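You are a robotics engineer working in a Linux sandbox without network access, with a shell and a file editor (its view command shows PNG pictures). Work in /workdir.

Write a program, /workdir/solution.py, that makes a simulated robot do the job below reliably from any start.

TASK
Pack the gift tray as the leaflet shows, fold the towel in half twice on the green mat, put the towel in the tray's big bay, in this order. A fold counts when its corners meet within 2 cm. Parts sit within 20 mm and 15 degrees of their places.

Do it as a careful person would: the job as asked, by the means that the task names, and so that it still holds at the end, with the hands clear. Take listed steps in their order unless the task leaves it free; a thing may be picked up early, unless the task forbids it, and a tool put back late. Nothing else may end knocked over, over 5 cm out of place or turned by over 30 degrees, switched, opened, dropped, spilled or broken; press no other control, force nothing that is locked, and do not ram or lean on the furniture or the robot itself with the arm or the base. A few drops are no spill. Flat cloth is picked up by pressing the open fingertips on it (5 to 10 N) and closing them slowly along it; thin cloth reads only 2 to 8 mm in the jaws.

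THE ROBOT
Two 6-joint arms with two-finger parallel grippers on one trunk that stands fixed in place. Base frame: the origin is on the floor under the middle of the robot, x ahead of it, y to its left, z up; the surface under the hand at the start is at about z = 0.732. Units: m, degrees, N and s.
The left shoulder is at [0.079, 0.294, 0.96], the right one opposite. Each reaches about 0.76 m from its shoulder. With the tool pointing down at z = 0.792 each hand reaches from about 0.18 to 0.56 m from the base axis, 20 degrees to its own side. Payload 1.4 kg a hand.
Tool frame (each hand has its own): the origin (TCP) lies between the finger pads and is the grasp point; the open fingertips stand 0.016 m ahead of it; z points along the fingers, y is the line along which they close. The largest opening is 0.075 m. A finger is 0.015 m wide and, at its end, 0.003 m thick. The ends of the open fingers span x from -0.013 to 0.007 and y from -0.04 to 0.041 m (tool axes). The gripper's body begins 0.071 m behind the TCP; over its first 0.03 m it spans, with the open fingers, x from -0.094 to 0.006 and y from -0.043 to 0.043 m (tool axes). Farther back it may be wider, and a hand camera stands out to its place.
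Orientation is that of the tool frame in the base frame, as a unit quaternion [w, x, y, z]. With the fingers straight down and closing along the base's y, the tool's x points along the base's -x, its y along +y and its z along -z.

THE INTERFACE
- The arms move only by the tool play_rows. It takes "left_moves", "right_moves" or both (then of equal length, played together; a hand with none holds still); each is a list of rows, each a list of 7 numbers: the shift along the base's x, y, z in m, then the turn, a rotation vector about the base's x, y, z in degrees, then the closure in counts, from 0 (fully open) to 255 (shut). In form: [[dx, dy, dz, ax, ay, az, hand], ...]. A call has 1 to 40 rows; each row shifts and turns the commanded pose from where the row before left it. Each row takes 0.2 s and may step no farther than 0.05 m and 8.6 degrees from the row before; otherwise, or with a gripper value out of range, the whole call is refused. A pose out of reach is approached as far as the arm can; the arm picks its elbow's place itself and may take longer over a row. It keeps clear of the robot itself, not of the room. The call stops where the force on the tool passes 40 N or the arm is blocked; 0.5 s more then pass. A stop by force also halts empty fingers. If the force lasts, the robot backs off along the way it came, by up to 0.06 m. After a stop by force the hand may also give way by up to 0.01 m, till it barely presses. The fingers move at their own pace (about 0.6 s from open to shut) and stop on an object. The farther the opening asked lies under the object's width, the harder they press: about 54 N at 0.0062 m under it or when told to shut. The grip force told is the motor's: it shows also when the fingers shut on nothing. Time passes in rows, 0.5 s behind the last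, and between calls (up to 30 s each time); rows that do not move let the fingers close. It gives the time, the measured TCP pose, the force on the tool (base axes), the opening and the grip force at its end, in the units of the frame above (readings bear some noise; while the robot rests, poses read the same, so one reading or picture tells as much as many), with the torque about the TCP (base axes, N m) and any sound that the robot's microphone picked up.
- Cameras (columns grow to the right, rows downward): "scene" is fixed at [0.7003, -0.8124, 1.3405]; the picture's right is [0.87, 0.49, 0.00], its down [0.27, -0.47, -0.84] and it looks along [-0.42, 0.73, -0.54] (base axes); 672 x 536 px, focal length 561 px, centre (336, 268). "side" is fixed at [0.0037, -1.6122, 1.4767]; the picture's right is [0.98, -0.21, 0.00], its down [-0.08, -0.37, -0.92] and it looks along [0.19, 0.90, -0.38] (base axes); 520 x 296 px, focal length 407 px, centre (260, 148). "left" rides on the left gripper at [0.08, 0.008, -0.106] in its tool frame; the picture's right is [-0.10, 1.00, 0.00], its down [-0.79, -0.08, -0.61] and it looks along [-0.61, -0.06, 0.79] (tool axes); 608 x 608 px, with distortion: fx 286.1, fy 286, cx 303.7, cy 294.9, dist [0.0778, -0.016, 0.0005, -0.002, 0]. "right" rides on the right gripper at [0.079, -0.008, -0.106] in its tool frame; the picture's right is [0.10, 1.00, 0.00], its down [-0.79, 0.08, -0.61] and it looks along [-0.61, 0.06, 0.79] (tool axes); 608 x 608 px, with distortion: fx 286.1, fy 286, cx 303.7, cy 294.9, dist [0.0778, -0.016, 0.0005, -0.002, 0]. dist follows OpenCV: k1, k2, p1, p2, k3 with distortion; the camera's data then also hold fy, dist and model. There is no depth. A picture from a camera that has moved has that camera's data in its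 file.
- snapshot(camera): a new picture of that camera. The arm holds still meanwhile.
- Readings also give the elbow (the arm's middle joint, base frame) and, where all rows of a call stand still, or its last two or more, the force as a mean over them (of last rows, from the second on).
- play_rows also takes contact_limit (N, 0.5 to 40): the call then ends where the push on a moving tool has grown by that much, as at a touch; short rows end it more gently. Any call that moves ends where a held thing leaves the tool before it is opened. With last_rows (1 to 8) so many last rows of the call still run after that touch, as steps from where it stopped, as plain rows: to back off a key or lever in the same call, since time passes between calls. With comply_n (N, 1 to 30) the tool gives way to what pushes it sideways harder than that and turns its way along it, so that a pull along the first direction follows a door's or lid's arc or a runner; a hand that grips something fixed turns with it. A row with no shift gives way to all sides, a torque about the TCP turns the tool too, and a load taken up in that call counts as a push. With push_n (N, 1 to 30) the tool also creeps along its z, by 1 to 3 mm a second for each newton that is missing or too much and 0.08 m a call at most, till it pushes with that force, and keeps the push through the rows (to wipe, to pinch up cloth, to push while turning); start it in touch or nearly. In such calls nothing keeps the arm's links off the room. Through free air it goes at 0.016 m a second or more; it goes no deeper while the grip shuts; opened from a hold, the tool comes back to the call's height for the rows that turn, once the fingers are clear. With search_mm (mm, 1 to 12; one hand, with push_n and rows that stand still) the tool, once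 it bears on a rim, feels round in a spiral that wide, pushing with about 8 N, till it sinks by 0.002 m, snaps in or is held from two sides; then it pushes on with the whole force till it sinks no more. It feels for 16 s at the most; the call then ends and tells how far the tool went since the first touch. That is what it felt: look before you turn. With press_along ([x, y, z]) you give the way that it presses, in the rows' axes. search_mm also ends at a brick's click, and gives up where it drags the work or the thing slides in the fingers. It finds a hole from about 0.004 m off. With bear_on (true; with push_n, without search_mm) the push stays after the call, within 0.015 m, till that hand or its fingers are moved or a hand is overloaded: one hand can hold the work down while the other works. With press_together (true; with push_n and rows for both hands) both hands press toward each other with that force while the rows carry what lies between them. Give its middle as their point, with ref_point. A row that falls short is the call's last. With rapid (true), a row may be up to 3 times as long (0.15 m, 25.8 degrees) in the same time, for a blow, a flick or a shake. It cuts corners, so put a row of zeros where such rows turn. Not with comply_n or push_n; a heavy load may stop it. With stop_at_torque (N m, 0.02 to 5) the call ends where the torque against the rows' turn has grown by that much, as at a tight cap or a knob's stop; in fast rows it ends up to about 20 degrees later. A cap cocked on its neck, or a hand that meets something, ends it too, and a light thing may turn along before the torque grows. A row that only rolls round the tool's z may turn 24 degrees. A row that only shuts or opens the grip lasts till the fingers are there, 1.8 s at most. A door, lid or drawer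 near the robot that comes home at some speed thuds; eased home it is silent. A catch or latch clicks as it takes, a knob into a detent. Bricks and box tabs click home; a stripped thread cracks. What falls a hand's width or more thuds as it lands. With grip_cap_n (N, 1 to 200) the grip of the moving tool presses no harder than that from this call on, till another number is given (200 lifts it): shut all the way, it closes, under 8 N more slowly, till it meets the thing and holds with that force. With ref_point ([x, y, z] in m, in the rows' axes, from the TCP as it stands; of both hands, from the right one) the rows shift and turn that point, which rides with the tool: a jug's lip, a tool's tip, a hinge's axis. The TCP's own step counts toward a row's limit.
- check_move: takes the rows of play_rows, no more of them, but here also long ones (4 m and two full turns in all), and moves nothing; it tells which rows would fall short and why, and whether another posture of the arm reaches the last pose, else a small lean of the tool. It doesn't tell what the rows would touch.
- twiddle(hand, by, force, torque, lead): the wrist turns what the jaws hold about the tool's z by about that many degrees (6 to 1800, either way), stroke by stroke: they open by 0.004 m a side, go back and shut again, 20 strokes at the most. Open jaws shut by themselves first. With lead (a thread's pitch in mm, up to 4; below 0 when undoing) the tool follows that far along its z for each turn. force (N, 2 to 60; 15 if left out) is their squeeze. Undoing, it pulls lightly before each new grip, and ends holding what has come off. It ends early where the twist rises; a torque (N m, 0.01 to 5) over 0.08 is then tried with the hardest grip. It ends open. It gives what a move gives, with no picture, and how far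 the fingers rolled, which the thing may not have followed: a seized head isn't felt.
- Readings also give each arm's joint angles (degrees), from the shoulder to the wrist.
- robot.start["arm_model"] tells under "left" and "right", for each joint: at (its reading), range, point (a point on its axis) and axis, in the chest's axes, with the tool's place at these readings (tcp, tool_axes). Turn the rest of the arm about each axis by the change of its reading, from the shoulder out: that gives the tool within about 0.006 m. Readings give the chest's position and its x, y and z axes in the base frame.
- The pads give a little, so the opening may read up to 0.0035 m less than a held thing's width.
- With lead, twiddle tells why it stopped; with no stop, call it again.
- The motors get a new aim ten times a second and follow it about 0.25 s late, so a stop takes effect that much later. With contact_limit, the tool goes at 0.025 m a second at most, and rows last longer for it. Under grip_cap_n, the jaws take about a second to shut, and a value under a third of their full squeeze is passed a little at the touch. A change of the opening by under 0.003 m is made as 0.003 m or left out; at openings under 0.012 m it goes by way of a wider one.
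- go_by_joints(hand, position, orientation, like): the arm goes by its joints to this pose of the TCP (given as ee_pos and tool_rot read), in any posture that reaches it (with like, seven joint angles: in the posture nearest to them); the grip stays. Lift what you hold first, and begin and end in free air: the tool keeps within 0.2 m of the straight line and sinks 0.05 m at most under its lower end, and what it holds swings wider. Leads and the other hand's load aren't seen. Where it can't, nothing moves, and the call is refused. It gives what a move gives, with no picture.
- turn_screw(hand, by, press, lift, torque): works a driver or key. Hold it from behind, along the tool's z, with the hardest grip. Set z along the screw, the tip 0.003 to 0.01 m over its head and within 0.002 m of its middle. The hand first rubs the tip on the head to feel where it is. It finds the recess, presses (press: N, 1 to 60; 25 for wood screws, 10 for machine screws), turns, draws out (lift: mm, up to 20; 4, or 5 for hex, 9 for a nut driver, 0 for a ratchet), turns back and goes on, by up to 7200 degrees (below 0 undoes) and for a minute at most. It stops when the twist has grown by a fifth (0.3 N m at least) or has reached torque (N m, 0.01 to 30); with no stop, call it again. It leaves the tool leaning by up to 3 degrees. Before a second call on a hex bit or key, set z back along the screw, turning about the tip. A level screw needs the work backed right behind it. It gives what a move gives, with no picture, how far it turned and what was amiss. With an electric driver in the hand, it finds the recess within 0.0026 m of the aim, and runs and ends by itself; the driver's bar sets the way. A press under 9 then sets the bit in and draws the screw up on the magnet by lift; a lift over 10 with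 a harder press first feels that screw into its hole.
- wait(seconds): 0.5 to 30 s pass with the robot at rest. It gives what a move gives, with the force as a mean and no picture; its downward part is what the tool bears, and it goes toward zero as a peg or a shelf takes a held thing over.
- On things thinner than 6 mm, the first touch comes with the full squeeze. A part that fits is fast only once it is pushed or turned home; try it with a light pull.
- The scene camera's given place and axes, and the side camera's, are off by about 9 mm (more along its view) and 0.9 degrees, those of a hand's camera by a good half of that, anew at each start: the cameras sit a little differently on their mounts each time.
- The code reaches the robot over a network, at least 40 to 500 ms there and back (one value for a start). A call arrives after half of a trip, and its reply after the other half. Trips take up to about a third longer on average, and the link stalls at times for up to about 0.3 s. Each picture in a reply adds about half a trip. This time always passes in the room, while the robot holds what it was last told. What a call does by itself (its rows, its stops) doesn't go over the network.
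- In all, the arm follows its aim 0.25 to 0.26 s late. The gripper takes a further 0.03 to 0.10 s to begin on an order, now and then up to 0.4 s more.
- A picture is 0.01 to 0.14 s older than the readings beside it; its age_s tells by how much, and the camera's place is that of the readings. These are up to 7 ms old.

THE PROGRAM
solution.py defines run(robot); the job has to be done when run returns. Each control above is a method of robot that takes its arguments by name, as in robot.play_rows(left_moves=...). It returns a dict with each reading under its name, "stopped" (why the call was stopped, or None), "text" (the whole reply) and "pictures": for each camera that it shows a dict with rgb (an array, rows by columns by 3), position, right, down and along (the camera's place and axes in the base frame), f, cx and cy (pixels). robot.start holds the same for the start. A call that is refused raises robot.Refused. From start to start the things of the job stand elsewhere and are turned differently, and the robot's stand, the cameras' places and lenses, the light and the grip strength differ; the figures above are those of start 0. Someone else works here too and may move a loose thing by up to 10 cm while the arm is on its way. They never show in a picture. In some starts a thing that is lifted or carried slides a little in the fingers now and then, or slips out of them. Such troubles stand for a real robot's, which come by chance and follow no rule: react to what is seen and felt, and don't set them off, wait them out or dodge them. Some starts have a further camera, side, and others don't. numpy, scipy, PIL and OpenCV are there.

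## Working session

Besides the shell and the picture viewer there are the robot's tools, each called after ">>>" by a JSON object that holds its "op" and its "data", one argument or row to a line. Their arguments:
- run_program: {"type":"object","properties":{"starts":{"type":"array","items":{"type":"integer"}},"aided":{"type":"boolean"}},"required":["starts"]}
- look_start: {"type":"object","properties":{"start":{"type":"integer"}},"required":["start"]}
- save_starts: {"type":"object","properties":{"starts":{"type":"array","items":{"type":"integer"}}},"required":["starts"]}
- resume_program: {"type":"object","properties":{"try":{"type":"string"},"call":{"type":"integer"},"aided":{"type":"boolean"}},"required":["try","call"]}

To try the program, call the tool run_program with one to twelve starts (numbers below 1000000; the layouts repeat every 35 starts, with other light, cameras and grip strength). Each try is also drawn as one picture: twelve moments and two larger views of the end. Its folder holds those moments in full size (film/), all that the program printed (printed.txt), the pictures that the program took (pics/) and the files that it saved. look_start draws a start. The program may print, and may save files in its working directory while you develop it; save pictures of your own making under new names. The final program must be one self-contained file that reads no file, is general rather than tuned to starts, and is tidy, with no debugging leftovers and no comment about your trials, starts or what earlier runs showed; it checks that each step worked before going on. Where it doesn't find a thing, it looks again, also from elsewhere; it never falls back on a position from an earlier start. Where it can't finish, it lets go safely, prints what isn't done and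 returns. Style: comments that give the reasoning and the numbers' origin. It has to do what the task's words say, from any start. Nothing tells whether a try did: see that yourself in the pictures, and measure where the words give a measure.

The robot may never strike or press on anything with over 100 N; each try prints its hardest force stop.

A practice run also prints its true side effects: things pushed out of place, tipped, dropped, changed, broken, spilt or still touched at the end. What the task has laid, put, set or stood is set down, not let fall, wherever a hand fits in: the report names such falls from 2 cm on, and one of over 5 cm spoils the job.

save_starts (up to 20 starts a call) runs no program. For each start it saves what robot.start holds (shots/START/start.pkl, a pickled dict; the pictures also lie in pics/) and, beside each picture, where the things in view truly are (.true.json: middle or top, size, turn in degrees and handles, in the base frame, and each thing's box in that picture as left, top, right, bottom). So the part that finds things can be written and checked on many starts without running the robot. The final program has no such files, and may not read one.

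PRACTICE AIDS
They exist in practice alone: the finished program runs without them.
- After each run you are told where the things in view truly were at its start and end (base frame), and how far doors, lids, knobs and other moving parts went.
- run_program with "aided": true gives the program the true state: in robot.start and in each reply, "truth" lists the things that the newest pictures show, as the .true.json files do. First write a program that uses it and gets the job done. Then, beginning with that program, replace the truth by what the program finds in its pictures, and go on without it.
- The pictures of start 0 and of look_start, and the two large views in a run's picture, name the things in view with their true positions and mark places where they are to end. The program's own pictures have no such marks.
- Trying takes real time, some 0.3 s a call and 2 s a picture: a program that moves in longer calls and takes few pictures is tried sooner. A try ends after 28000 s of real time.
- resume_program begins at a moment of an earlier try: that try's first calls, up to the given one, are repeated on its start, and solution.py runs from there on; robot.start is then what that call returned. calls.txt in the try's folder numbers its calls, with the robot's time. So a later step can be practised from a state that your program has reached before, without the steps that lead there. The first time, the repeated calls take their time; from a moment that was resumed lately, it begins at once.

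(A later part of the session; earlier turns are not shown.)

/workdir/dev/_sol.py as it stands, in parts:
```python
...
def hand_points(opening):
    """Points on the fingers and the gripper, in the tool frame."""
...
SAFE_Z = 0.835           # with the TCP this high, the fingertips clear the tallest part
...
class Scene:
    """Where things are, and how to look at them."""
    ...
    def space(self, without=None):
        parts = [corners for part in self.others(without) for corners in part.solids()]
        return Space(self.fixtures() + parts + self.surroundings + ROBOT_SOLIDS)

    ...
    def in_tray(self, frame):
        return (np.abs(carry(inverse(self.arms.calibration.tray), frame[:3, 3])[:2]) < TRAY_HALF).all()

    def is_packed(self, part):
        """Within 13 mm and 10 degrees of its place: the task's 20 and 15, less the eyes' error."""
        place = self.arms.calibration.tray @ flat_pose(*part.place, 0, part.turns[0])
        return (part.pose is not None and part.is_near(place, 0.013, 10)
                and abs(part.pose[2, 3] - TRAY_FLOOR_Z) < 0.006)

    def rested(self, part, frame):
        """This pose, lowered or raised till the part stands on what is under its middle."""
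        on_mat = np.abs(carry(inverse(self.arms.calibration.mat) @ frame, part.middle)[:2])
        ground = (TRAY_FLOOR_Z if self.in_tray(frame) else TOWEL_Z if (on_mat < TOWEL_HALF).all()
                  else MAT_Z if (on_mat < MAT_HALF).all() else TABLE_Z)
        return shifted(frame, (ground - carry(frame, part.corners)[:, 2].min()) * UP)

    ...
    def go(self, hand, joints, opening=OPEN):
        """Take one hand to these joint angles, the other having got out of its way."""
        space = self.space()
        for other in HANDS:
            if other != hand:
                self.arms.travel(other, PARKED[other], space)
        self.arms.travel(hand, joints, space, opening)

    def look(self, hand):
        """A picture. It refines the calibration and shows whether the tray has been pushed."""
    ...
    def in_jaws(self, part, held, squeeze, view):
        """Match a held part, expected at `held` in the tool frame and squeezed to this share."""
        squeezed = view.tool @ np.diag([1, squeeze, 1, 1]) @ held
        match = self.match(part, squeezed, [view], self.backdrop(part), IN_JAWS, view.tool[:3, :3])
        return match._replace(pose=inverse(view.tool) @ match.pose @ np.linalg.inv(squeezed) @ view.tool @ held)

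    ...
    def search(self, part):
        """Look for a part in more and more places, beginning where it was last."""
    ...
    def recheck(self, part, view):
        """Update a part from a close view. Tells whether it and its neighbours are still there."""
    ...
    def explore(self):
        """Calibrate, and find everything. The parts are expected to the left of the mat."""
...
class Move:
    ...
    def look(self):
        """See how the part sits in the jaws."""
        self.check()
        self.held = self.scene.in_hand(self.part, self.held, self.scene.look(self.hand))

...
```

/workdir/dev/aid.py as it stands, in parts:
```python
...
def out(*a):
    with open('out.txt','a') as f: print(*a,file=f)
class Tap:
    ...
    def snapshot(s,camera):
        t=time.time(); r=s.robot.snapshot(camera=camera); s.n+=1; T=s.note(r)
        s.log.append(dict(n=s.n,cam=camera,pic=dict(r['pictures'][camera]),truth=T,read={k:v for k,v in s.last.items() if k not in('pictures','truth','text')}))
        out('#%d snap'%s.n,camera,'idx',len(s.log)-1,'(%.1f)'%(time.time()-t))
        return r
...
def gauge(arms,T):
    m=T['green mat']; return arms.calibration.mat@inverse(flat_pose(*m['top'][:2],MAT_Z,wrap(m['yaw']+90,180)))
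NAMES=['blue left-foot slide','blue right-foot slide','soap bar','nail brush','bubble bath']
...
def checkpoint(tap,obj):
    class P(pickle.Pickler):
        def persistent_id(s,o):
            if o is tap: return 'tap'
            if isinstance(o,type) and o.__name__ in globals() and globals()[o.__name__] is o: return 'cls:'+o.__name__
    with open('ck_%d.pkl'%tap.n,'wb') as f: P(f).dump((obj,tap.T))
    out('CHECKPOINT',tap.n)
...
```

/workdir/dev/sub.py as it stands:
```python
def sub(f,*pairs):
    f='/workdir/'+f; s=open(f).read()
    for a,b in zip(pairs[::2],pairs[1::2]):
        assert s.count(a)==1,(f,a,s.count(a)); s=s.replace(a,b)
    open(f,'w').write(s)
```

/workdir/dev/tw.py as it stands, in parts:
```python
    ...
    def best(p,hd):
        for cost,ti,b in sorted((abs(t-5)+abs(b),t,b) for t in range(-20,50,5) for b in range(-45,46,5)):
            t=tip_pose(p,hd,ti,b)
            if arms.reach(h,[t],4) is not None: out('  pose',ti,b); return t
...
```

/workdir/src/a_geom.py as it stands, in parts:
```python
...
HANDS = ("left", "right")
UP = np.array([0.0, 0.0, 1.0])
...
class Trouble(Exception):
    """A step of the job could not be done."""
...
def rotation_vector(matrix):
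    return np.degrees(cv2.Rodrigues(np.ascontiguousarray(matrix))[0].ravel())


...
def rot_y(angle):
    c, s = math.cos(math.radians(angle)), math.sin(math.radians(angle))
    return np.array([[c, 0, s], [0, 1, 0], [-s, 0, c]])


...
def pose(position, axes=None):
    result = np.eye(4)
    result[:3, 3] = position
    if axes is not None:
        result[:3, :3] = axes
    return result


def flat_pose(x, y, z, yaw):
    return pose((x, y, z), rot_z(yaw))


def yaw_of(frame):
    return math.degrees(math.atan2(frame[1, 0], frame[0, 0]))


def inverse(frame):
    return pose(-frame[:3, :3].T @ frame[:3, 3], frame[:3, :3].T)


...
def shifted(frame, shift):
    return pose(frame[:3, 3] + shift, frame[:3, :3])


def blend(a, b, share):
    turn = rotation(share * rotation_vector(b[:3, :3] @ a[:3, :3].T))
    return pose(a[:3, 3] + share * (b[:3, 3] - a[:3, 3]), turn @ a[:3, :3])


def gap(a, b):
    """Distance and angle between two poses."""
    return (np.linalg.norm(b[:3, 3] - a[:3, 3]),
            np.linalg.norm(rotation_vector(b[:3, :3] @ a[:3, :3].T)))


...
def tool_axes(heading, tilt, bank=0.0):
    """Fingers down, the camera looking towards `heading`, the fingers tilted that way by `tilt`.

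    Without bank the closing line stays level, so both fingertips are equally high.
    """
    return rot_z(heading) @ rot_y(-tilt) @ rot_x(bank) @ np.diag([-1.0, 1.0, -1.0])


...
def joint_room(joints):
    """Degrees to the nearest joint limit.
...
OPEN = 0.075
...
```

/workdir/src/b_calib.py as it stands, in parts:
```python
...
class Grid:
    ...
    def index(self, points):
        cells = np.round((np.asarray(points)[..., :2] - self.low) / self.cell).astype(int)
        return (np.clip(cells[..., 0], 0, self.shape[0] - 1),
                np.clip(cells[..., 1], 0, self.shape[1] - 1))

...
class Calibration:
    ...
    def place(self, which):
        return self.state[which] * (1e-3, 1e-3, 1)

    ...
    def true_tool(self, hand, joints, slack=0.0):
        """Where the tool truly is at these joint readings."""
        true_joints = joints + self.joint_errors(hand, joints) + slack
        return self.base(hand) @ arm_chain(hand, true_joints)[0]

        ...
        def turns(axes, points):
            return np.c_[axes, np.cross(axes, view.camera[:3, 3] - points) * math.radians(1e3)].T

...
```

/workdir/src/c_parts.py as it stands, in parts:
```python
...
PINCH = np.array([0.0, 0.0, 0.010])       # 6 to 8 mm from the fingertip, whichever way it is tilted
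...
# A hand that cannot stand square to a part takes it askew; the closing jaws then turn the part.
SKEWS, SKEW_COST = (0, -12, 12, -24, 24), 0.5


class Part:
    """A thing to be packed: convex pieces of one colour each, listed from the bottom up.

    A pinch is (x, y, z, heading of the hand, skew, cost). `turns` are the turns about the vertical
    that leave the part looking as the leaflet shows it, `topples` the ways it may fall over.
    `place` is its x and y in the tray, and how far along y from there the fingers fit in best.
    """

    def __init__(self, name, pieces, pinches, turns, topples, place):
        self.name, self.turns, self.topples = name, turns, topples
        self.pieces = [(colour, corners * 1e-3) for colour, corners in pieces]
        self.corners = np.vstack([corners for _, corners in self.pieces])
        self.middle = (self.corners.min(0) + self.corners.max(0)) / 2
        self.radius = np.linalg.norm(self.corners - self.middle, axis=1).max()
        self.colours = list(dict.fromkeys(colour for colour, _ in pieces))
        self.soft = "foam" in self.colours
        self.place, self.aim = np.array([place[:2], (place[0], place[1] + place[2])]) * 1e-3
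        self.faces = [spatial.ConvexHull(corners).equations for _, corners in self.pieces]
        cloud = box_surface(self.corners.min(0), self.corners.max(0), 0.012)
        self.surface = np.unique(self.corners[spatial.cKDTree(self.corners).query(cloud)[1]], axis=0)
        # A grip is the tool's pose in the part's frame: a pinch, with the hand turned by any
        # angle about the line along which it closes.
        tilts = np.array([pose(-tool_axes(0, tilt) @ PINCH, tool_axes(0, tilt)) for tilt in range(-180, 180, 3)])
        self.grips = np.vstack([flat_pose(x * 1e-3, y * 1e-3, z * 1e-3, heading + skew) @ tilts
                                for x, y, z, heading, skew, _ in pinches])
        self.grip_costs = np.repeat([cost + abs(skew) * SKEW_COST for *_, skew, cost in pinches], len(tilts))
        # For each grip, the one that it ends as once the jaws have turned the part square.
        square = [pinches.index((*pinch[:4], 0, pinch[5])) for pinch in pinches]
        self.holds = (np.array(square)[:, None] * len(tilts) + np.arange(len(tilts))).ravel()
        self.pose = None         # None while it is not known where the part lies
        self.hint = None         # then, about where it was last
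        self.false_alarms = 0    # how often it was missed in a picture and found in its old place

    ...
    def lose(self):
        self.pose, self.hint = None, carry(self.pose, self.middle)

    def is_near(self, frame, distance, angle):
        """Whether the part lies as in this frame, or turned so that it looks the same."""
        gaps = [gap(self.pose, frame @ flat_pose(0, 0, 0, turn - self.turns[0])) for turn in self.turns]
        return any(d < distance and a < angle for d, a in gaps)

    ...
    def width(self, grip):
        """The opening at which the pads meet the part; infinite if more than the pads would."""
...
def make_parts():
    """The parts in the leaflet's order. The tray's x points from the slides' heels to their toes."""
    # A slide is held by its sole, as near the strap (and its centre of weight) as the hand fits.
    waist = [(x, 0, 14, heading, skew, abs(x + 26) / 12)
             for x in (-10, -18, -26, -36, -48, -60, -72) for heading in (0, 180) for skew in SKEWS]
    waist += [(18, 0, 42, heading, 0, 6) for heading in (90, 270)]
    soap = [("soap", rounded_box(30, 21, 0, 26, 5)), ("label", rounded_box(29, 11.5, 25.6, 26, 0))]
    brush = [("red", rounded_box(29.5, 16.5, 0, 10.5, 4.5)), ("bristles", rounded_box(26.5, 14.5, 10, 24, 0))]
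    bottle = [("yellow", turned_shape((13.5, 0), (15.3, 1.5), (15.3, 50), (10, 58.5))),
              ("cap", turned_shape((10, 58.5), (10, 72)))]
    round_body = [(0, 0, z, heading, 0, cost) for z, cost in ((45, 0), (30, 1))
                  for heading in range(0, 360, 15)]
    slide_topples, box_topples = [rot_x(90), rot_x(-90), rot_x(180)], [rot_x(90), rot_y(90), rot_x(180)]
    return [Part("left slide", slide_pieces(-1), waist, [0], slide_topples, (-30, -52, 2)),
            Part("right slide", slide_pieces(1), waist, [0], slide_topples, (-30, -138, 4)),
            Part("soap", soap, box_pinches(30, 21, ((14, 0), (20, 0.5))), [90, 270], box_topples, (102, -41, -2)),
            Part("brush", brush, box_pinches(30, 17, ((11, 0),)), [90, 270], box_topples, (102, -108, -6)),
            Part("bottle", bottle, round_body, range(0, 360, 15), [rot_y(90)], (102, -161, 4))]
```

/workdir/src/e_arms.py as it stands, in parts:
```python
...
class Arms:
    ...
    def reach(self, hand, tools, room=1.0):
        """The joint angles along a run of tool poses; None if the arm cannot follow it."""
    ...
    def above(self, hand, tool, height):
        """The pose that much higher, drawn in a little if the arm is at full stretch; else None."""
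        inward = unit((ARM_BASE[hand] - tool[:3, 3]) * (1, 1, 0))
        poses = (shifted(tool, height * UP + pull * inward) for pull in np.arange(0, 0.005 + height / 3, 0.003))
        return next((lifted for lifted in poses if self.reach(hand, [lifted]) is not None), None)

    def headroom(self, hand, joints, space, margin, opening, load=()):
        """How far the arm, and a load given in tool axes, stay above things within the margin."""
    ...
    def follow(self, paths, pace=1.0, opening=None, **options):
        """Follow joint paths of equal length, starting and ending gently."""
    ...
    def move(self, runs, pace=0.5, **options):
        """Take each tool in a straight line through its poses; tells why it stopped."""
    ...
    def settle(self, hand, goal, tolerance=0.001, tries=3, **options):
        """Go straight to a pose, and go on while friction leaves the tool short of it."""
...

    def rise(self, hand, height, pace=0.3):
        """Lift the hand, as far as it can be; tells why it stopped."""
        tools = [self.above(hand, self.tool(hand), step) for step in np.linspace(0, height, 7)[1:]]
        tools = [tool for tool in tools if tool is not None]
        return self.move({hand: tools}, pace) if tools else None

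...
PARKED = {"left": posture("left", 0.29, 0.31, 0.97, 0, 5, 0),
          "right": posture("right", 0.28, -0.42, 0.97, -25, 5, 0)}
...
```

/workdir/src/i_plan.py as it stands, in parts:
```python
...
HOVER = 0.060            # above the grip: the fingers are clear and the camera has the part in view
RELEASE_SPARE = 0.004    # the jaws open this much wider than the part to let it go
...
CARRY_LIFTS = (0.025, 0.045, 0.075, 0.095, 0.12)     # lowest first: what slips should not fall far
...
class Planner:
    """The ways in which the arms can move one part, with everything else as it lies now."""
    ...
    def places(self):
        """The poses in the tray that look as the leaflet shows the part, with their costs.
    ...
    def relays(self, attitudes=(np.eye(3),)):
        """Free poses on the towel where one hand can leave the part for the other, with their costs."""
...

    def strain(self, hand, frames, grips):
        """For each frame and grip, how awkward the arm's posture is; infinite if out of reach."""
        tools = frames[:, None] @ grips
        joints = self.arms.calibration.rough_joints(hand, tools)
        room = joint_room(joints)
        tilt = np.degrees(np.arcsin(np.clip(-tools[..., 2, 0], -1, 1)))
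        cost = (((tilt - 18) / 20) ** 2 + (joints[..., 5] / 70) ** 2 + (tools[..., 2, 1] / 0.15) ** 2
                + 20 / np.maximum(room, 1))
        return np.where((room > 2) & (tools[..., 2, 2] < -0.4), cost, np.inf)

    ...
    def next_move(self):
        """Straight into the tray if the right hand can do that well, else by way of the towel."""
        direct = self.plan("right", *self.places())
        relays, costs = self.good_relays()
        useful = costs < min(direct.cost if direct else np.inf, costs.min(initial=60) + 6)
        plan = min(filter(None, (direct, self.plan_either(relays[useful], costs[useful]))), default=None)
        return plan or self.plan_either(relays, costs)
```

View /workdir/shots/21/pics/000_scene.png

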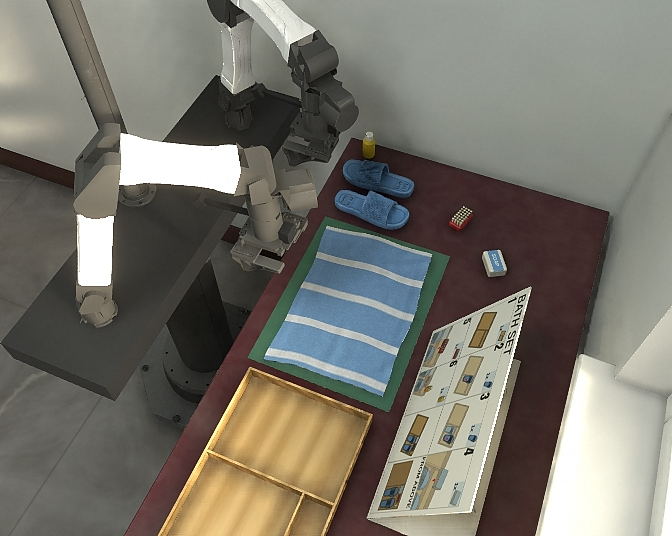

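```bash
cd /workdir; cat > src/j_pack.py <<'EOF'


# ---------------------------------------------------------------------------------------------
# Packing the parts
# ---------------------------------------------------------------------------------------------

FOAM_SQUEEZED = 0.54      # the full grip squeezes a foam slide to this share of its width


class Slip(Exception):
    """The part has left the jaws."""


class Move:
    """One part taken up and set down by one hand, with a look before every step."""

    def __init__(self, scene, part, plan):
        self.scene, self.arms, self.part, self.plan, self.hand = scene, scene.arms, part, plan, plan.hand
        self.hold, self.width = part.grips[part.holds[plan.grip]], part.width(part.holds[plan.grip])
        self.squeezed = self.width * (FOAM_SQUEEZED if part.soft else 1.0)
        self.held = inverse(self.hold)          # the part's pose in the tool frame
        self.goal = inverse(self.arms.calibration.tray) @ plan.goal      # it moves with the tray

    def approach(self):
        """Bring the open jaws around the part, if it still lies as planned; tells whether they are."""
        arms, scene, hand, part = self.arms, self.scene, self.hand, self.part
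        planned, grip = part.pose, part.grips[self.plan.grip]
        heights = (max(HOVER, SAFE_Z - (planned @ grip)[2, 3]), HOVER)
        tool = next(tool for tool in (arms.above(hand, planned @ grip, h) for h in heights) if tool is not None)
        scene.go(hand, arms.reach(hand, [tool])[0], self.plan.opening)
        for height in (HOVER / 2, 0.0):
            if not scene.recheck(part, scene.look(hand)) or not part.is_near(planned, 0.008, 6):
                return False
            tool = arms.above(hand, part.pose @ grip, height)
            if tool is None:
                return False
            if not arms.arrive(hand, tool):      # the fingers have landed on something
                self.give_up_grip()
                return False
        return True

    def close(self):
        """Shut the jaws; tells whether they hold the part."""
        arms, hand, part = self.arms, self.hand, self.part
        # The jaws centre the part and turn it square; the rest of the hand's miss stays.
        miss = inverse(arms.tool(hand)) @ part.pose @ part.grips[self.plan.grip]
        self.held = pose(miss[:3, 3] * (1, 0, 1), rot_y(rotation_vector(miss[:3, :3])[1])) @ self.held
        if not part.soft:
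            arms.grip([hand], self.width - 0.002, rows=3)      # slowly, so as not to knock it
        for _ in range(3):
            if not arms.grip([hand], 0.0, rows=2):
                break
        if -0.008 < arms.opening[hand] - self.squeezed < 0.015:
            return True
        arms.grip([hand], self.plan.opening, rows=3)
        self.give_up_grip()
        return False

    def give_up_grip(self):
        """Have the part looked at afresh, and prefer other pinches from now on."""
        self.part.lose()
        self.part.grip_costs.reshape(-1, TILTS)[self.plan.grip // TILTS] += 3

    def check(self, result=None):
        """Pass on the result of a move, unless the jaws have shut on nothing."""
        if self.arms.opening[self.hand] < self.squeezed / 2:
            raise Slip()
        return result

    def has_slid(self):
        """See how the part sits in the jaws. Under 5 mm and 7 degrees, the eyes are as likely to err."""
        squeeze = self.arms.opening[self.hand] / self.width if self.part.soft else 1.0
        match = self.scene.in_jaws(self.part, self.held, squeeze, self.scene.look(self.hand))
        if match.quality < 0.45:
            return False
        distance, angle = gap(inverse(self.held), inverse(match.pose))
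        if distance < 0.005 and angle < 7:
            self.held = blend(self.held, match.pose, 0.3)
            return False
        self.held, self.hold = match.pose, inverse(match.pose)
        return True

    def carry(self):
        """Take the lifted part to above its goal, or the next best one; tells whether it got there."""
        arms, hand, tray = self.arms, self.hand, self.arms.calibration.tray
        planner = Planner(self.scene, self.part)
        start = shifted(arms.tool(hand), -CARRY_LIFTS[0] * UP)
        choices = [((tray @ self.goal)[None], 0.0), planner.relays([self.goal[:3, :3]])]
        if self.scene.in_tray(tray @ self.goal):
            choices.insert(1, planner.places())
        for goals, costs in choices:
            costs = costs + planner.strain(hand, goals, self.hold[None], room=0.5)[:, 0]
            way = planner.way(hand, start, self.hold, self.width, goals, costs)
            if way:
                row, path = way
                self.goal = inverse(tray) @ goals[row]
                return not (self.check(arms.move({hand: [arms.calibration.true_tool(hand, path[0])]}, pace=0.3))
                            or self.check(arms.follow({hand: path}, pace=0.5)))
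        return False

    def lower(self):
        """Set the part down on its goal; tells whether it got all the way down."""
        arms, hand, tray = self.arms, self.hand, self.arms.calibration.tray
        goal = tray @ self.goal @ inverse(self.held)
        for height in (arms.tool(hand)[2, 3] - goal[2, 3], 0.008, -0.001):
            tool = arms.above(hand, goal, height)
            if tool is None or not self.check(arms.arrive(hand, tool)):
                return False
        if self.scene.in_tray(tray @ self.goal) and self.part.nudge:
            self.check(arms.settle(hand, shifted(goal, self.part.nudge * tray[:3, 1]), pace=0.1))
        return True

    def deliver(self):
        """Carry the part and set it down, making new plans as it slides or meets something."""
        self.check(self.arms.rise(self.hand, CARRY_LIFTS[0], pace=0.25))
        self.has_slid()
        for _ in range(4):
            if self.carry():
                if self.has_slid():
                    continue
                if self.lower():
                    return True
            self.check(self.arms.rise(self.hand, CARRY_LIFTS[0], pace=0.25))
            self.has_slid()
        return False

    def put_down(self):
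        """With no way to go, lower the part onto whatever is under it."""
        tool = self.arms.tool(self.hand)
        load = np.vstack([carry(self.held, self.part.surface), hand_points(OPEN)])
        self.arms.rise(self.hand, -self.scene.space(without=self.part).headroom(carry(tool, load), 0.0), pace=0.2)

    def release(self):
        self.part.pose = self.arms.tool(self.hand) @ self.held
        self.arms.grip([self.hand], min(self.width + RELEASE_SPARE + 0.002, OPEN), rows=2)
        self.arms.rise(self.hand, HOVER)

    def run(self):
        arms, scene, hand, part = self.arms, self.scene, self.hand, self.part
        if self.approach() and self.close():
            try:
                delivered = self.deliver()
            except Slip:
                part.pose = arms.tool(hand) @ self.held
                part.lose()
            else:
                if not delivered:
                    self.put_down()
                self.release()
                expected = part.pose = scene.rested(part, arms.calibration.tray @ self.goal)
                if delivered:
                    scene.recheck(part, scene.look(hand))
                if part.pose is not None and not (delivered and part.is_near(expected, 0.012, 8)):
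                    part.lose()
        if any(other.pose is None for other in scene.parts):
            arms.rise(hand, max(0.0, SAFE_Z - arms.tool(hand)[2, 3]))


def pack(scene, part):
    """Bring one part to its place, in as many moves as that takes."""
    for _ in range(10):
        for lost in scene.parts:
            if lost.pose is None:
                scene.search(lost)
        if scene.is_packed(part):
            return
        plan = Planner(scene, part).next_move()
        if plan is None:
            raise Trouble(f"no hand can take the {part.name}")
        Move(scene, part, plan).run()
    raise Trouble(f"the {part.name} did not get to its place")
EOF
cd dev; python3 - <<'EOF'
from sub import sub
sub('src/c_parts.py',
'''SKEWS, SKEW_COST = (0, -12, 12, -24, 24), 0.5
''','''SKEWS, SKEW_COST = (0, -12, 12, -24, 24), 0.5
TILTS = 120      # the grips of one pinch, 3 degrees apart
''',
'''    `place` is its x and y in the tray, and how far along y from there the fingers fit in best.
''','''    `place` is its x and y in the tray, how far along y from there it is best let down, and how
    far along y it is then pushed to leave room for the next part.
''',
'''(place[0], place[1] + place[2])]) * 1e-3
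''','''(place[0], place[1] + place[2])]) * 1e-3
        self.nudge = place[3] * 1e-3
''',
'''        tilts = np.array([pose(-tool_axes(0, tilt) @ PINCH, tool_axes(0, tilt)) for tilt in range(-180, 180, 3)])
''','''        tilts = np.array([pose(-axes @ PINCH, axes) for axes in (tool_axes(0, 3 * k) for k in range(TILTS))])
''',
'''for *_, skew, cost in pinches], len(tilts))''','''for *_, skew, cost in pinches], TILTS)''',
'''(np.array(square)[:, None] * len(tilts) + np.arange(len(tilts))).ravel()''','''(np.array(square)[:, None] * TILTS + np.arange(TILTS)).ravel()''',
'''    waist = [(x, 0, 14, heading, skew, abs(x + 26) / 12)
             for x in (-10, -18, -26, -36, -48, -60, -72) for heading in (0, 180) for skew in SKEWS]
    waist += [(18, 0, 42, heading, 0, 6) for heading in (90, 270)]
''','''    waist = [(x, 0, 14, heading, 0, abs(x + 26) / 12)
             for x in (-10, -18, -26, -36, -48, -60, -72) for heading in (0, 180)]
    waist += [(18, 0, 42, heading, 0, 6) for heading in (90, 270)]      # or by the strap's edges
''',
'(-30, -52, 2)','(-30, -52, 2, 0)','(-30, -138, 4)','(-30, -138, 4, 0)','(102, -41, -2)','(102, -41, -2, 0)','(102, -108, -6)','(102, -108, -6, 7)','(102, -161, 4)','(102, -161, 4, 0)')
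sub('src/e_arms.py',
'''for pull in np.arange(0, 0.005 + height / 3, 0.003))''','''for pull in np.arange(0, 0.005 + abs(height) / 3, 0.003))''',
'''    def rise(self, hand, height, pace=0.3):
        """Lift the hand, as far as it can be; tells why it stopped."""
''','''    def arrive(self, hand, goal):
        """Go slowly to a pose near things; tells whether nothing kept the tool from getting there."""
        if gap(self.tool(hand), goal)[0] > 0.001:
            # Friction alone leaves a stroke 3 mm short or so. Beyond 12 mm, do not push on.
            if self.move({hand: [goal]}, pace=0.2) or gap(self.tool(hand), goal)[0] > 0.012:
                return False
        return not self.settle(hand, goal, pace=0.2, tries=2) and gap(self.tool(hand), goal)[0] < 0.006

    def rise(self, hand, height, pace=0.3):
        """Lift or lower the hand, as far as it can be; tells why it stopped."""
''')
sub('src/i_plan.py',
'def strain(self, hand, frames, grips):','def strain(self, hand, frames, grips, room=2.0):',
'''        room = joint_room(joints)
        tilt''','''        rooms = joint_room(joints)
        tilt''',
'20 / np.maximum(room, 1))','20 / np.maximum(rooms, 1))','(room > 2) &','(rooms > room) &')
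EOF
cat > spy.py <<'EOF'
# ---- logs what the program believes against the truth (if aided)
def part_truth(tap,arms,part,like=None):
    n=NAMES[['left slide','right slide','soap','brush','bottle'].index(part.name)]; t=tap.T.get(n)
    if t is None or 'green mat' not in tap.T: return None,{}
    F=gauge(arms,tap.T)@flat_pose(*t['centre'][:2],t['foot_top_z'][0],t['yaw']+(90 if 'slide' in n else 0))
    if like is not None:
        F=min((F@flat_pose(0,0,0,u-part.turns[0]) for u in (part.turns if len(part.turns)<4 else range(360))),key=lambda f:gap(f,like)[1])
    return F,t
def show(F): return 'None' if F is None else '(%.0f,%.0f,%.0f|%.0f t%.0f)'%(*F[:3,3]*1e3,yaw_of(F),np.degrees(np.arccos(np.clip(F[2,2],-1,1))))
def perr(sc,part,P):
    if P is None: return 'LOST'
    F,t=part_truth(sc.arms.robot,sc.arms,part,P)
    if F is None: return show(P)
    e=(carry(P,part.middle)-carry(gauge(sc.arms,sc.arms.robot.T),t['centre']))*1e3
    return '%s err %s yaw %.0f truetilt %d'%(show(P),e.round().astype(int),yaw_of(inverse(F)@P),t['tilt'])
def spy(cls,name,after):
    f=getattr(cls,name)
    def g(self,*a,**k):
        t=time.process_time(); r=f(self,*a,**k); after(self,a,r,time.process_time()-t); return r
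    setattr(cls,name,g)
def _mark(sc,part,kind,prior):
    sc.arms.robot.log[-1].update(part=part.name,kind=kind,prior=prior,state=sc.arms.calibration.state.copy())
_last={}
spy(Scene,'match',lambda s,a,r,t:_last.__setitem__(a[0].name,r))
spy(Scene,'look',lambda s,a,r,t:s.arms.robot.log[-1].update(camera=r.camera,tool=r.tool,state=s.arms.calibration.state.copy(),poses={p.name:p.pose for p in s.parts}))
spy(Scene,'recheck',lambda s,a,r,t:(_mark(s,a[0],'rest',a[0].pose),out('RECHECK',a[0].name,r,perr(s,a[0],a[0].pose),'q%.2f s%.2f'%_last[a[0].name][2:],[(p.name,'q%.2f s%.2f'%_last[p.name][2:]) for p in s.parts if p.pose is None] or '')))
spy(Scene,'search',lambda s,a,r,t:out('SEARCHED',a[0].name,perr(s,a[0],a[0].pose),'%.0fs'%t))
spy(Scene,'examine',lambda s,a,r,t:out('EXAMINED',a[0].name,r,a[1].round(3)))
spy(Scene,'explore',lambda s,a,r,t:[out('FOUND',p.name,perr(s,p,p.pose)) for p in s.parts]+[out('explore %.0fs'%t)])
def _slid(m,a,r,t):
    P=m.arms.tool(m.hand)@m.held; _mark(m.scene,m.part,'held',P); q=_last[m.part.name]
    out('SLID' if r else 'INHAND',m.part.name,perr(m.scene,m.part,P),'q%.2f s%.2f'%q[2:],'w',m.arms.opening[m.hand])
spy(Move,'has_slid',_slid)
for _n in ('approach','close','carry','lower','deliver'): spy(Move,_n,lambda m,a,r,t,_n=_n:r or out('FAILED',_n,m.part.name))
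spy(Part,'lose',lambda p,a,r,t:out('LOSE',p.name,p.hint.round(3)))
def _plan(P,a,pl,t):
    part=P.part
    if not pl: return out('PLAN NONE',part.name)
    g=part.grips[pl.grip]; T=part.pose@g
    out('PLAN',part.name,pl.hand,'c%.1f'%pl.cost,'tilt%d'%np.degrees(np.arcsin(-T[2,0])),'pin',((g[:3,3]+g[:3,:3]@PINCH)*1e3).round(),'hd%d'%np.degrees(np.arctan2(-g[0,1],g[1,1])),'w%d o%d'%(part.width(pl.grip)*1e3,pl.opening*1e3),'goal',show(pl.goal),'%.1fs'%t)
spy(Planner,'next_move',_plan)
def report(tap,sc):
    tap.snapshot('scene')
    for p in sc.parts:
        F,t=part_truth(tap,sc.arms,p)
        if F is not None: F=inverse(sc.arms.calibration.tray)@F; print(p.name,((F[:2,3]-p.place)*1e3).round(),round(yaw_of(F)),end='; ')
EOF
cat > e10.py <<'EOF'
def experiment(tap,arms):
    sc=Scene(arms); sc.explore(); checkpoint(tap,sc)
    for p in sc.parts:
        try: pack(sc,p)
        except Trouble as e: out('TROUBLE',e); print(e)
        except Exception: out(traceback.format_exc()); print(traceback.format_exc()[-500:]); break
        checkpoint(tap,sc)
    for h in HANDS: sc.go(h,PARKED[h])
    report(tap,sc)
EOF
cat > ev.py <<'EOF'
import sys,re,glob
for f in sorted(glob.glob(f'/workdir/runs/{sys.argv[1]}_*/out.txt')):
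    print(f.split('/')[-2]); n=''
    for l in open(f):
        if l[0]=='#': n=l.split()[0]
        m=re.search(r'err \[(.*?)\] yaw (\S+) truetilt (\d+)',l)
        bad=m and (max(abs(float(x)) for x in m[1].split())>5 or abs(float(m[2]))>5 or int(m[3])>5)
        if bad or 'stopped' in l or 'held thing' in l or l.startswith(('SEARCH','TROUBLE','Trace','SLID','FAILED','LOSE','PLAN NONE','EXAMINED','TUG','!')) or ' False ' in l: print('  ',n,l.strip()[:170] if l[0]!='#' else l.strip()[-110:])
    print('   last',n)
EOF
cd ..; python3 dev/build.py aid.py spy.py e10.py; python3 -c "import solution"; cat > dev/t_pk.py <<'EOF'
from ld import *
import pickle
p=make_parts(); 
try: pickle.dumps(p); print('ok')
except Exception as e: print(e)
EOF
cd dev; python3 t_pk.py
```

```text
ok
```

>>> {"op": "run_program", "data": {
  "starts": [0,7,10,13,18,34],
  "aided": true
}}

```text
start 0: the program ran to its end; ended at 550 s after 362 calls; force stops 0; side effects: none; picture: runs/022_start0/film.png
truly, at the start (base frame, m): blue left-foot slide middle [0.274, 0.331, 0.761], turned 97.0 degrees; blue right-foot slide middle [0.293, 0.206, 0.761], turned -92.0 degrees; soap bar middle [0.548, 0.342, 0.743], turned 80.0 degrees; nail brush middle [0.415, 0.308, 0.743], turned -90.0 degrees; bubble bath middle [0.653, 0.123, 0.766], turned -3.0 degrees; towel middle [0.345, -0.064, 0.735], its own corners [[0.22, -0.267, 0.735], [0.482, -0.251, 0.736], [0.464, 0.131, 0.735], [0.202, 0.115, 0.735]], 100% lying open; green mat top [0.345, -0.065, 0.732], turned -90.0 degrees; tray's big bay top [0.345, -0.4, 0.735], turned -90.0 degrees; leaflet middle [0.66, -0.153, 0.863], turned -82.0 degrees; gift tray middle [0.345, -0.49, 0.748], turned -90.0 degrees
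truly, at the end (base frame, m): blue left-foot slide middle [0.318, -0.543, 0.766], turned -92.0 degrees; blue right-foot slide middle [0.318, -0.623, 0.766], turned -92.0 degrees; soap bar middle [0.448, -0.53, 0.748], turned -89.0 degrees; nail brush middle [0.445, -0.593, 0.748], turned 90.0 degrees; bubble bath middle [0.448, -0.644, 0.771], turned -108.0 degrees; towel middle [0.345, -0.063, 0.735], its own corners [[0.22, -0.267, 0.735], [0.482, -0.251, 0.736], [0.464, 0.131, 0.735], [0.202, 0.115, 0.735]], 100% lying open; green mat top [0.345, -0.065, 0.732], turned -90.0 degrees; tray's big bay top [0.343, -0.398, 0.735], turned -89.0 degrees; gift tray middle [0.344, -0.488, 0.748], turned -89.0 degrees; small grey right-foot slide middle [0.405, -0.767, 0.761], turned 93.0 degrees
left slide [ 3. -4.] -3; right slide [2. 2.] -3; soap [ 2. -4.] -90; brush [-2. -0.] 89; bottle [-0.  2.] -109;

start 7: the program ran to its end; ended at 447 s after 271 calls; force stops 0; side effects: none; picture: runs/022_start7/film.png
truly, at the start (base frame, m): blue left-foot slide middle [0.39, 0.355, 0.761], turned 88.0 degrees; blue right-foot slide middle [0.369, 0.239, 0.761], turned -93.0 degrees; soap bar middle [0.673, 0.227, 0.743], turned 135.0 degrees; nail brush middle [0.395, 0.442, 0.743], turned 90.0 degrees; bubble bath middle [0.683, 0.145, 0.766], turned 74.0 degrees; towel middle [0.445, -0.014, 0.735], its own corners [[0.32, -0.217, 0.735], [0.582, -0.201, 0.736], [0.564, 0.181, 0.735], [0.302, 0.165, 0.735]], 100% lying open; green mat top [0.445, -0.015, 0.732], turned -90.0 degrees; tray's big bay top [0.445, -0.35, 0.735], turned -90.0 degrees
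truly, at the end (base frame, m): blue left-foot slide middle [0.42, -0.489, 0.766], turned -90.0 degrees; blue right-foot slide middle [0.414, -0.57, 0.766], turned -89.0 degrees; soap bar middle [0.545, -0.48, 0.748], turned 90.0 degrees; nail brush middle [0.451, 0.43, 0.743], turned 76.0 degrees; bubble bath middle [0.548, -0.593, 0.771], turned -42.0 degrees; towel middle [0.445, -0.014, 0.735], its own corners [[0.32, -0.217, 0.735], [0.582, -0.201, 0.736], [0.564, 0.181, 0.735], [0.302, 0.165, 0.735]], 100% lying open; green mat top [0.445, -0.015, 0.732], turned -90.0 degrees; tray's big bay top [0.445, -0.348, 0.735], turned -90.0 degrees; gift tray middle [0.445, -0.438, 0.748], turned -90.0 degrees; small grey right-foot slide middle [0.505, -0.717, 0.761], turned 93.0 degrees
the left arm finds no free way
left slide [ 6. -2.] 0; right slide [-0.  3.] 1; soap [-1. -5.] 90; brush [-88. 973.] 76; bottle [1. 2.] -42;

start 10: the program ran to its end; ended at 680 s after 414 calls; force stops 0; side effects: none; picture: runs/022_start10/film.png
truly, at the start (base frame, m): blue left-foot slide middle [0.286, 0.369, 0.761], turned -124.0 degrees; blue right-foot slide middle [0.329, 0.203, 0.761], turned -86.0 degrees; soap bar middle [0.615, 0.219, 0.743], turned -51.0 degrees; nail brush middle [0.439, 0.337, 0.743], turned 28.0 degrees; bubble bath middle [0.596, 0.344, 0.766], turned 105.0 degrees; towel middle [0.395, -0.064, 0.735], its own corners [[0.27, -0.267, 0.735], [0.532, -0.251, 0.736], [0.514, 0.131, 0.735], [0.252, 0.115, 0.735]], 100% lying open; green mat top [0.395, -0.065, 0.732], turned -90.0 degrees; tray's big bay top [0.395, -0.4, 0.735], turned -90.0 degrees
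truly, at the end (base frame, m): blue left-foot slide middle [0.364, -0.545, 0.766], turned -91.0 degrees; blue right-foot slide middle [0.395, -0.063, 0.768], turned -90.0 degrees; soap bar middle [0.615, 0.219, 0.743], turned -51.0 degrees; nail brush middle [0.439, 0.337, 0.743], turned 28.0 degrees; bubble bath middle [0.596, 0.344, 0.766], turned 105.0 degrees; towel middle [0.395, -0.064, 0.735], its own corners [[0.27, -0.267, 0.735], [0.532, -0.251, 0.736], [0.514, 0.13, 0.735], [0.253, 0.115, 0.735]], 100% lying open; green mat top [0.395, -0.065, 0.732], turned -90.0 degrees; tray's big bay top [0.395, -0.4, 0.735], turned -90.0 degrees; gift tray middle [0.395, -0.49, 0.748], turned -90.0 degrees; small grey right-foot slide middle [0.455, -0.767, 0.761], turned 93.0 degrees
the right slide was not found
the right slide was not found
the right slide was not found
the right slide was not found
left slide [-1. -4.] -1; right slide [ 31. 564.] 0; soap [120. 748.] -51; brush [-56. 934.] 28; bottle [101. 993.] 105;

start 13: the program ran to its end; ended at 581 s after 374 calls; force stops 0; side effects: none; picture: runs/022_start13/film.png
truly, at the start (base frame, m): blue left-foot slide middle [0.348, 0.428, 0.761], turned 99.0 degrees; blue right-foot slide middle [0.445, 0.277, 0.761], turned 92.0 degrees; soap bar middle [0.665, 0.28, 0.743], turned 174.0 degrees; nail brush middle [0.561, 0.407, 0.743], turned 43.0 degrees; bubble bath middle [0.644, 0.413, 0.766], turned -140.0 degrees; towel middle [0.445, -0.014, 0.735], its own corners [[0.32, -0.217, 0.735], [0.582, -0.2, 0.736], [0.564, 0.181, 0.735], [0.302, 0.165, 0.735]], 100% lying open; green mat top [0.445, -0.015, 0.732], turned -90.0 degrees; tray's big bay top [0.445, -0.35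, 0.735], turned -90.0 degrees
truly, at the end (base frame, m): blue left-foot slide middle [0.414, -0.487, 0.766], turned -90.0 degrees; blue right-foot slide middle [0.418, -0.57, 0.766], turned -91.0 degrees; soap bar middle [0.547, -0.472, 0.748], turned 88.0 degrees; nail brush middle [0.546, -0.542, 0.748], turned -91.0 degrees; bubble bath middle [0.547, -0.591, 0.771], turned 93.0 degrees; towel middle [0.445, -0.01, 0.735], its own corners [[0.318, -0.194, 0.735], [0.577, -0.201, 0.736], [0.564, 0.181, 0.735], [0.302, 0.165, 0.735]], 99% lying open; green mat top [0.445, -0.015, 0.732], turned -90.0 degrees; tray's big bay top [0.444, -0.347, 0.735], turned -90.0 degrees; gift tray middle [0.445, -0.437, 0.748], turned -90.0 degrees; small grey right-foot slide middle [0.505, -0.717, 0.761], turned 93.0 degrees
left slide [ 1. -0.] -1; right slide [4. 3.] -2; soap [2. 2.] 87; brush [ 1. -1.] -92; bottle [1. 3.] 92;

start 18: the program ran to its end; ended at 670 s after 350 calls; force stops 0; side effects: none; picture: runs/022_start18/film.png
truly, at the start (base frame, m): blue left-foot slide middle [0.394, 0.346, 0.761], turned 86.0 degrees; blue right-foot slide middle [0.356, 0.216, 0.761], turned -96.0 degrees; soap bar middle [0.546, 0.339, 0.743], turned -1.0 degrees; nail brush middle [0.614, 0.243, 0.743], turned -143.0 degrees; bubble bath middle [0.521, 0.237, 0.766], turned -169.0 degrees; towel middle [0.445, -0.064, 0.735], its own corners [[0.32, -0.267, 0.735], [0.582, -0.251, 0.736], [0.564, 0.131, 0.735], [0.302, 0.115, 0.735]], 100% lying open; green mat top [0.445, -0.065, 0.732], turned -90.0 degrees; tray's big bay top [0.445, -0.4, 0.735], turned -90.0 degrees
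truly, at the end (base frame, m): blue left-foot slide middle [0.419, -0.54, 0.766], turned -95.0 degrees; blue right-foot slide middle [0.415, -0.623, 0.766], turned -90.0 degrees; soap bar middle [0.544, -0.526, 0.748], turned -95.0 degrees; nail brush middle [0.547, -0.597, 0.748], turned 87.0 degrees; bubble bath middle [0.545, -0.643, 0.771], turned 96.0 degrees; towel middle [0.445, -0.064, 0.735], its own corners [[0.32, -0.267, 0.735], [0.582, -0.251, 0.736], [0.564, 0.131, 0.735], [0.302, 0.115, 0.735]], 100% lying open; green mat top [0.445, -0.065, 0.732], turned -90.0 degrees; tray's big bay top [0.445, -0.399, 0.735], turned -90.0 degrees; gift tray middle [0.445, -0.489, 0.748], turned -90.0 degrees
left slide [ 5. -1.] -5; right slide [1. 2.] 0; soap [-2.  3.] -95; brush [ 1. -1.] 87; bottle [-1.  6.] 96;

start 34: the program ran to its end; ended at 704 s after 381 calls; force stops 0; side effects: none; picture: runs/022_start34/film.png
truly, at the start (base frame, m): blue left-foot slide middle [0.303, 0.414, 0.761], turned 122.0 degrees; blue right-foot slide middle [0.256, 0.241, 0.761], turned -93.0 degrees; soap bar middle [0.559, 0.107, 0.743], turned -62.0 degrees; nail brush middle [0.562, 0.425, 0.743], turned -52.0 degrees; bubble bath middle [0.486, 0.342, 0.766], turned -27.0 degrees; towel middle [0.345, -0.014, 0.735], its own corners [[0.22, -0.217, 0.735], [0.482, -0.201, 0.736], [0.464, 0.181, 0.735], [0.202, 0.165, 0.735]], 100% lying open; green mat top [0.345, -0.015, 0.732], turned -90.0 degrees; tray's big bay top [0.345, -0.35, 0.735], turned -90.0 degrees
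truly, at the end (base frame, m): blue left-foot slide middle [0.316, -0.487, 0.766], turned -88.0 degrees; blue right-foot slide middle [0.315, -0.57, 0.766], turned -91.0 degrees; soap bar middle [0.447, -0.481, 0.748], turned -90.0 degrees; nail brush middle [0.447, -0.544, 0.748], turned 90.0 degrees; bubble bath middle [0.447, -0.595, 0.771], turned -171.0 degrees; towel middle [0.345, -0.011, 0.735], its own corners [[0.221, -0.215, 0.735], [0.48, -0.198, 0.736], [0.464, 0.181, 0.735], [0.202, 0.165, 0.735]], 100% lying open; green mat top [0.345, -0.015, 0.732], turned -90.0 degrees; tray's big bay top [0.345, -0.348, 0.735], turned -90.0 degrees; gift tray middle [0.345, -0.438, 0.748], turned -90.0 degrees; small grey right-foot slide middle [0.405, -0.717, 0.761], turned 93.0 degrees; leaflet middle [0.638, -0.316, 0.863], turned -87.0 degrees
left slide [1. 1.] 2; right slide [-0.  4.] -1; soap [ 0. -4.] -90; brush [-0.  0.] 90; bottle [-0.  2.] -171;
```

```bash
cd /workdir; python3 dev/ev.py 022
```

```text
022_start0
   #57 FAILED lower left slide
   #70 FAILED lower left slide
   #84 FAILED lower left slide
   #96 FAILED lower left slide
   #98 FAILED deliver left slide
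   #101 LOSE left slide [ 0.315 -0.019  0.767]
   #109 EXAMINED left slide True [0.323 0.035 0.767]
   #109 SEARCHED left slide (314,-16,736|79 t0) err [ 0  5 -1] yaw -0 truetilt 0 2s
   #174 SLID right slide (337,-70,757|-2 t4) err [ 1 -1  1] yaw 1 truetilt 1 q0.55 s0.91 w 0.0332
   #301 LOSE brush [ 0.442 -0.606  0.747]
   #301 RECHECK brush False LOST q0.73 s0.72 [('brush', 'q0.73 s0.72')]
   #309 EXAMINED brush True [ 0.438 -0.596  0.747]
   #309 SEARCHED brush (440,-598,735|90 t0) err [ 1  1 -1] yaw 0 truetilt 0 4s
   last #362
022_start10
   #44 LOSE left slide [0.283 0.368 0.76 ]
   #44 FAILED close left slide
   #51 EXAMINED left slide True [0.302 0.361 0.76 ]
   #51 SEARCHED left slide (304,360,730|-33 t0) err [ 1  0 -1] yaw -1 truetilt 0 2s
   #62 SLID left slide (302,360,754|-32 t2) err [ 3 -2  3] yaw -1 truetilt 0 q0.98 s0.74 w 0.035
   #74 FAILED lower left slide
   #88 FAILED lower left slide
   #105 RECHECK left slide True (389,-6,736|40 t0) err [ 2  6 -1] yaw -1 truetilt 0 q0.39 s0.83
   #159 LOSE right slide [ 0.393 -0.064  0.767]
   #159 RECHECK right slide False LOST q0.15 s1.00 [('right slide', 'q0.15 s1.00')]
   #176 EXAMINED right slide False [ 0.391 -0.063  0.767]
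   #185 EXAMINED right slide False [ 0.39  -0.063  0.767]
   #193 EXAMINED right slide False [ 0.39  -0.063  0.767]
   #220 TROUBLE the right slide was not found
   #237 EXAMINED right slide False [ 0.392 -0.063  0.767]
   #245 EXAMINED right slide False [ 0.389 -0.063  0.767]
   #254 EXAMINED right slide False [ 0.391 -0.062  0.767]
   #282 TROUBLE the right slide was not found
   #296 EXAMINED right slide False [ 0.389 -0.058  0.767]
   #303 EXAMINED right slide False [ 0.392 -0.063  0.767]
   #311 EXAMINED right slide False [ 0.39  -0.063  0.767]
   #320 EXAMINED right slide False [ 0.392 -0.062  0.767]
   #347 TROUBLE the right slide was not found
   #361 EXAMINED right slide False [ 0.389 -0.058  0.767]
   #368 EXAMINED right slide False [ 0.392 -0.062  0.767]
   #376 EXAMINED right slide False [ 0.39  -0.063  0.767]
   #384 EXAMINED right slide False [ 0.391 -0.062  0.767]
   #412 TROUBLE the right slide was not found
   last #414
022_start13
   #45 LOSE left slide [0.343 0.43  0.76 ]
   #45 FAILED close left slide
   #52 EXAMINED left slide True [0.336 0.436 0.76 ]
   #52 SEARCHED left slide (335,434,730|-171 t0) err [-1  1 -1] yaw 1 truetilt 0 2s
   #54 LOSE left slide [0.335 0.435 0.76 ]
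   #54 RECHECK left slide False LOST q0.99 s0.56 [('left slide', 'q0.99 s0.56')]
   #54 FAILED approach left slide
   #61 EXAMINED left slide True [0.405 0.378 0.76 ]
   #61 SEARCHED left slide (405,376,730|-168 t0) err [ 0  0 -1] yaw -0 truetilt 0 2s
   #84 FAILED lower left slide
   #98 FAILED lower left slide
   #115 RECHECK left slide True (380,-7,736|82 t0) err [ 0  6 -1] yaw 1 truetilt 0 q0.40 s0.56
   #174 FAILED approach right slide
   #214 SLID soap (659,285,745|175 t0) err [ 4  2 -3] yaw 1 truetilt 1 q0.96 s0.88 w 0.0412
   #298 SLID brush (541,-542,789|-89 t4) err [0 0 0] yaw 1 truetilt 1 q0.74 s0.92 w 0.0589
   #328 SLID bottle (444,-10,760|-39 t2) err [-1  1  0] yaw -0 truetilt 1 q0.76 s0.98 w 0.0302
   last #374
022_start18
   #61 RECHECK left slide True (387,-10,736|80 t0) err [ 0  6 -1] yaw -0 truetilt 0 q0.74 s0.62
   #68 FAILED approach left slide
   #129 SLID right slide (445,-68,753|-0 t1) err [ 0 -1  0] yaw -1 truetilt 1 q0.50 s0.90 w 0.0318
   #158 .0 38.5 stopped in row 5 (left hand): the held thing left the tool; the commanded pose is now the measured one
   #158 LOSE soap [0.576 0.312 0.798]
   #166 EXAMINED soap True [0.574 0.335 0.743]
   #166 SEARCHED soap (574,336,730|-1 t0) err [-1  2  0] yaw -0 truetilt 0 2s
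   #220 RECHECK soap True (557,-528,735|-91 t0) err [6 3 0] yaw -1 truetilt 0 q0.90 s0.83
   #261 8 49.9 stopped in row 5 (right hand): the held thing left the tool; the commanded pose is now the measured one
   #262 SLID brush (446,-74,739|-37 t4) err [-1 -2  0] yaw -0 truetilt 1 q0.84 s0.94 w 0.0488
   #332 FAILED lower bottle
   last #350
022_start34
   #45 LOSE left slide [0.304 0.412 0.76 ]
   #45 FAILED close left slide
   #52 EXAMINED left slide True [0.271 0.393 0.76 ]
   #52 SEARCHED left slide (274,394,730|-152 t0) err [ 1  0 -1] yaw 1 truetilt 0 2s
   #61 LOSE left slide [0.274 0.394 0.76 ]
   #61 FAILED close left slide
   #68 EXAMINED left slide True [0.255 0.38  0.76 ]
   #68 SEARCHED left slide (256,380,730|-158 t0) err [ 1  0 -1] yaw 0 truetilt 0 2s
   #78 LOSE left slide [0.256 0.381 0.76 ]
   #78 FAILED close left slide
   #85 EXAMINED left slide True [0.238 0.378 0.76 ]
   #85 SEARCHED left slide (239,378,730|-161 t0) err [ 1  0 -1] yaw 0 truetilt 0 2s
   #95 FAILED carry left slide
   #100 SLID left slide (342,-39,851|80 t21) err [ -4 -23   1] yaw -1 truetilt 43 q0.63 s0.83 w 0.0344
   #103 INHAND left slide (348,-14,763|80 t1) err [ -5 -24  -8] yaw -1 truetilt 23 q0.61 s0.79 w 0.0344
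   #115 LOSE left slide [ 0.349 -0.015  0.767]
   #115 RECHECK left slide False LOST q0.24 s0.67 [('left slide', 'q0.24 s0.67')]
   #123 EXAMINED left slide True [0.329 0.058 0.767]
   #123 SEARCHED left slide (349,-0,736|83 t0) err [-4 -2 -1] yaw 0 truetilt 0 2s
   #173 RECHECK right slide True (347,-9,736|20 t0) err [-5  6 -1] yaw 2 truetilt 0 q0.25 s0.93
   #176 RECHECK right slide True (344,-12,736|17 t0) err [-8  2 -1] yaw -1 truetilt 0 q0.25 s1.00
   #180 RECHECK right slide True (343,-16,736|16 t0) err [-9 -1 -1] yaw -2 truetilt 0 q0.42 s1.00
   #180 FAILED approach right slide
   #183 RECHECK right slide True (344,-15,736|16 t0) err [-8  0 -1] yaw -2 truetilt 0 q0.24 s1.00
   #187 RECHECK right slide True (345,-15,736|18 t0) err [-7  0 -1] yaw -1 truetilt 0 q0.37 s1.00
   #192 SLID right slide (348,-15,753|18 t2) err [ 1  1 -2] yaw 0 truetilt 1 q0.46 s0.92 w 0.0312
   #210 RECHECK soap True (566,111,730|126 t0) err [3 3 0] yaw 7 truetilt 0 q0.60 s1.00
   #210 FAILED approach soap
   #212 RECHECK soap True (566,111,730|125 t0) err [3 3 0] yaw 7 truetilt 0 q0.58 s1.00
   last #381
022_start7
   #59 RECHECK left slide True (377,-9,736|82 t0) err [ 1  6 -1] yaw 0 truetilt 0 q0.69 s0.68
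   #200 LOSE brush [0.387 0.445 0.742]
   #200 RECHECK brush False LOST q-1.15 s1.00 [('brush', 'q-1.15 s1.00')]
   #200 FAILED approach brush
   #208 EXAMINED brush True [0.445 0.433 0.742]
   #208 SEARCHED brush (444,433,730|75 t0) err [ 0  2 -1] yaw -1 truetilt 0 2s
   #208 TROUBLE the left arm finds no free way
   #252 SLID bottle (541,-581,774|-89 t1) err [-1  1 -2] yaw 0 truetilt 1 q0.81 s0.99 w 0.0302
   last #271
```

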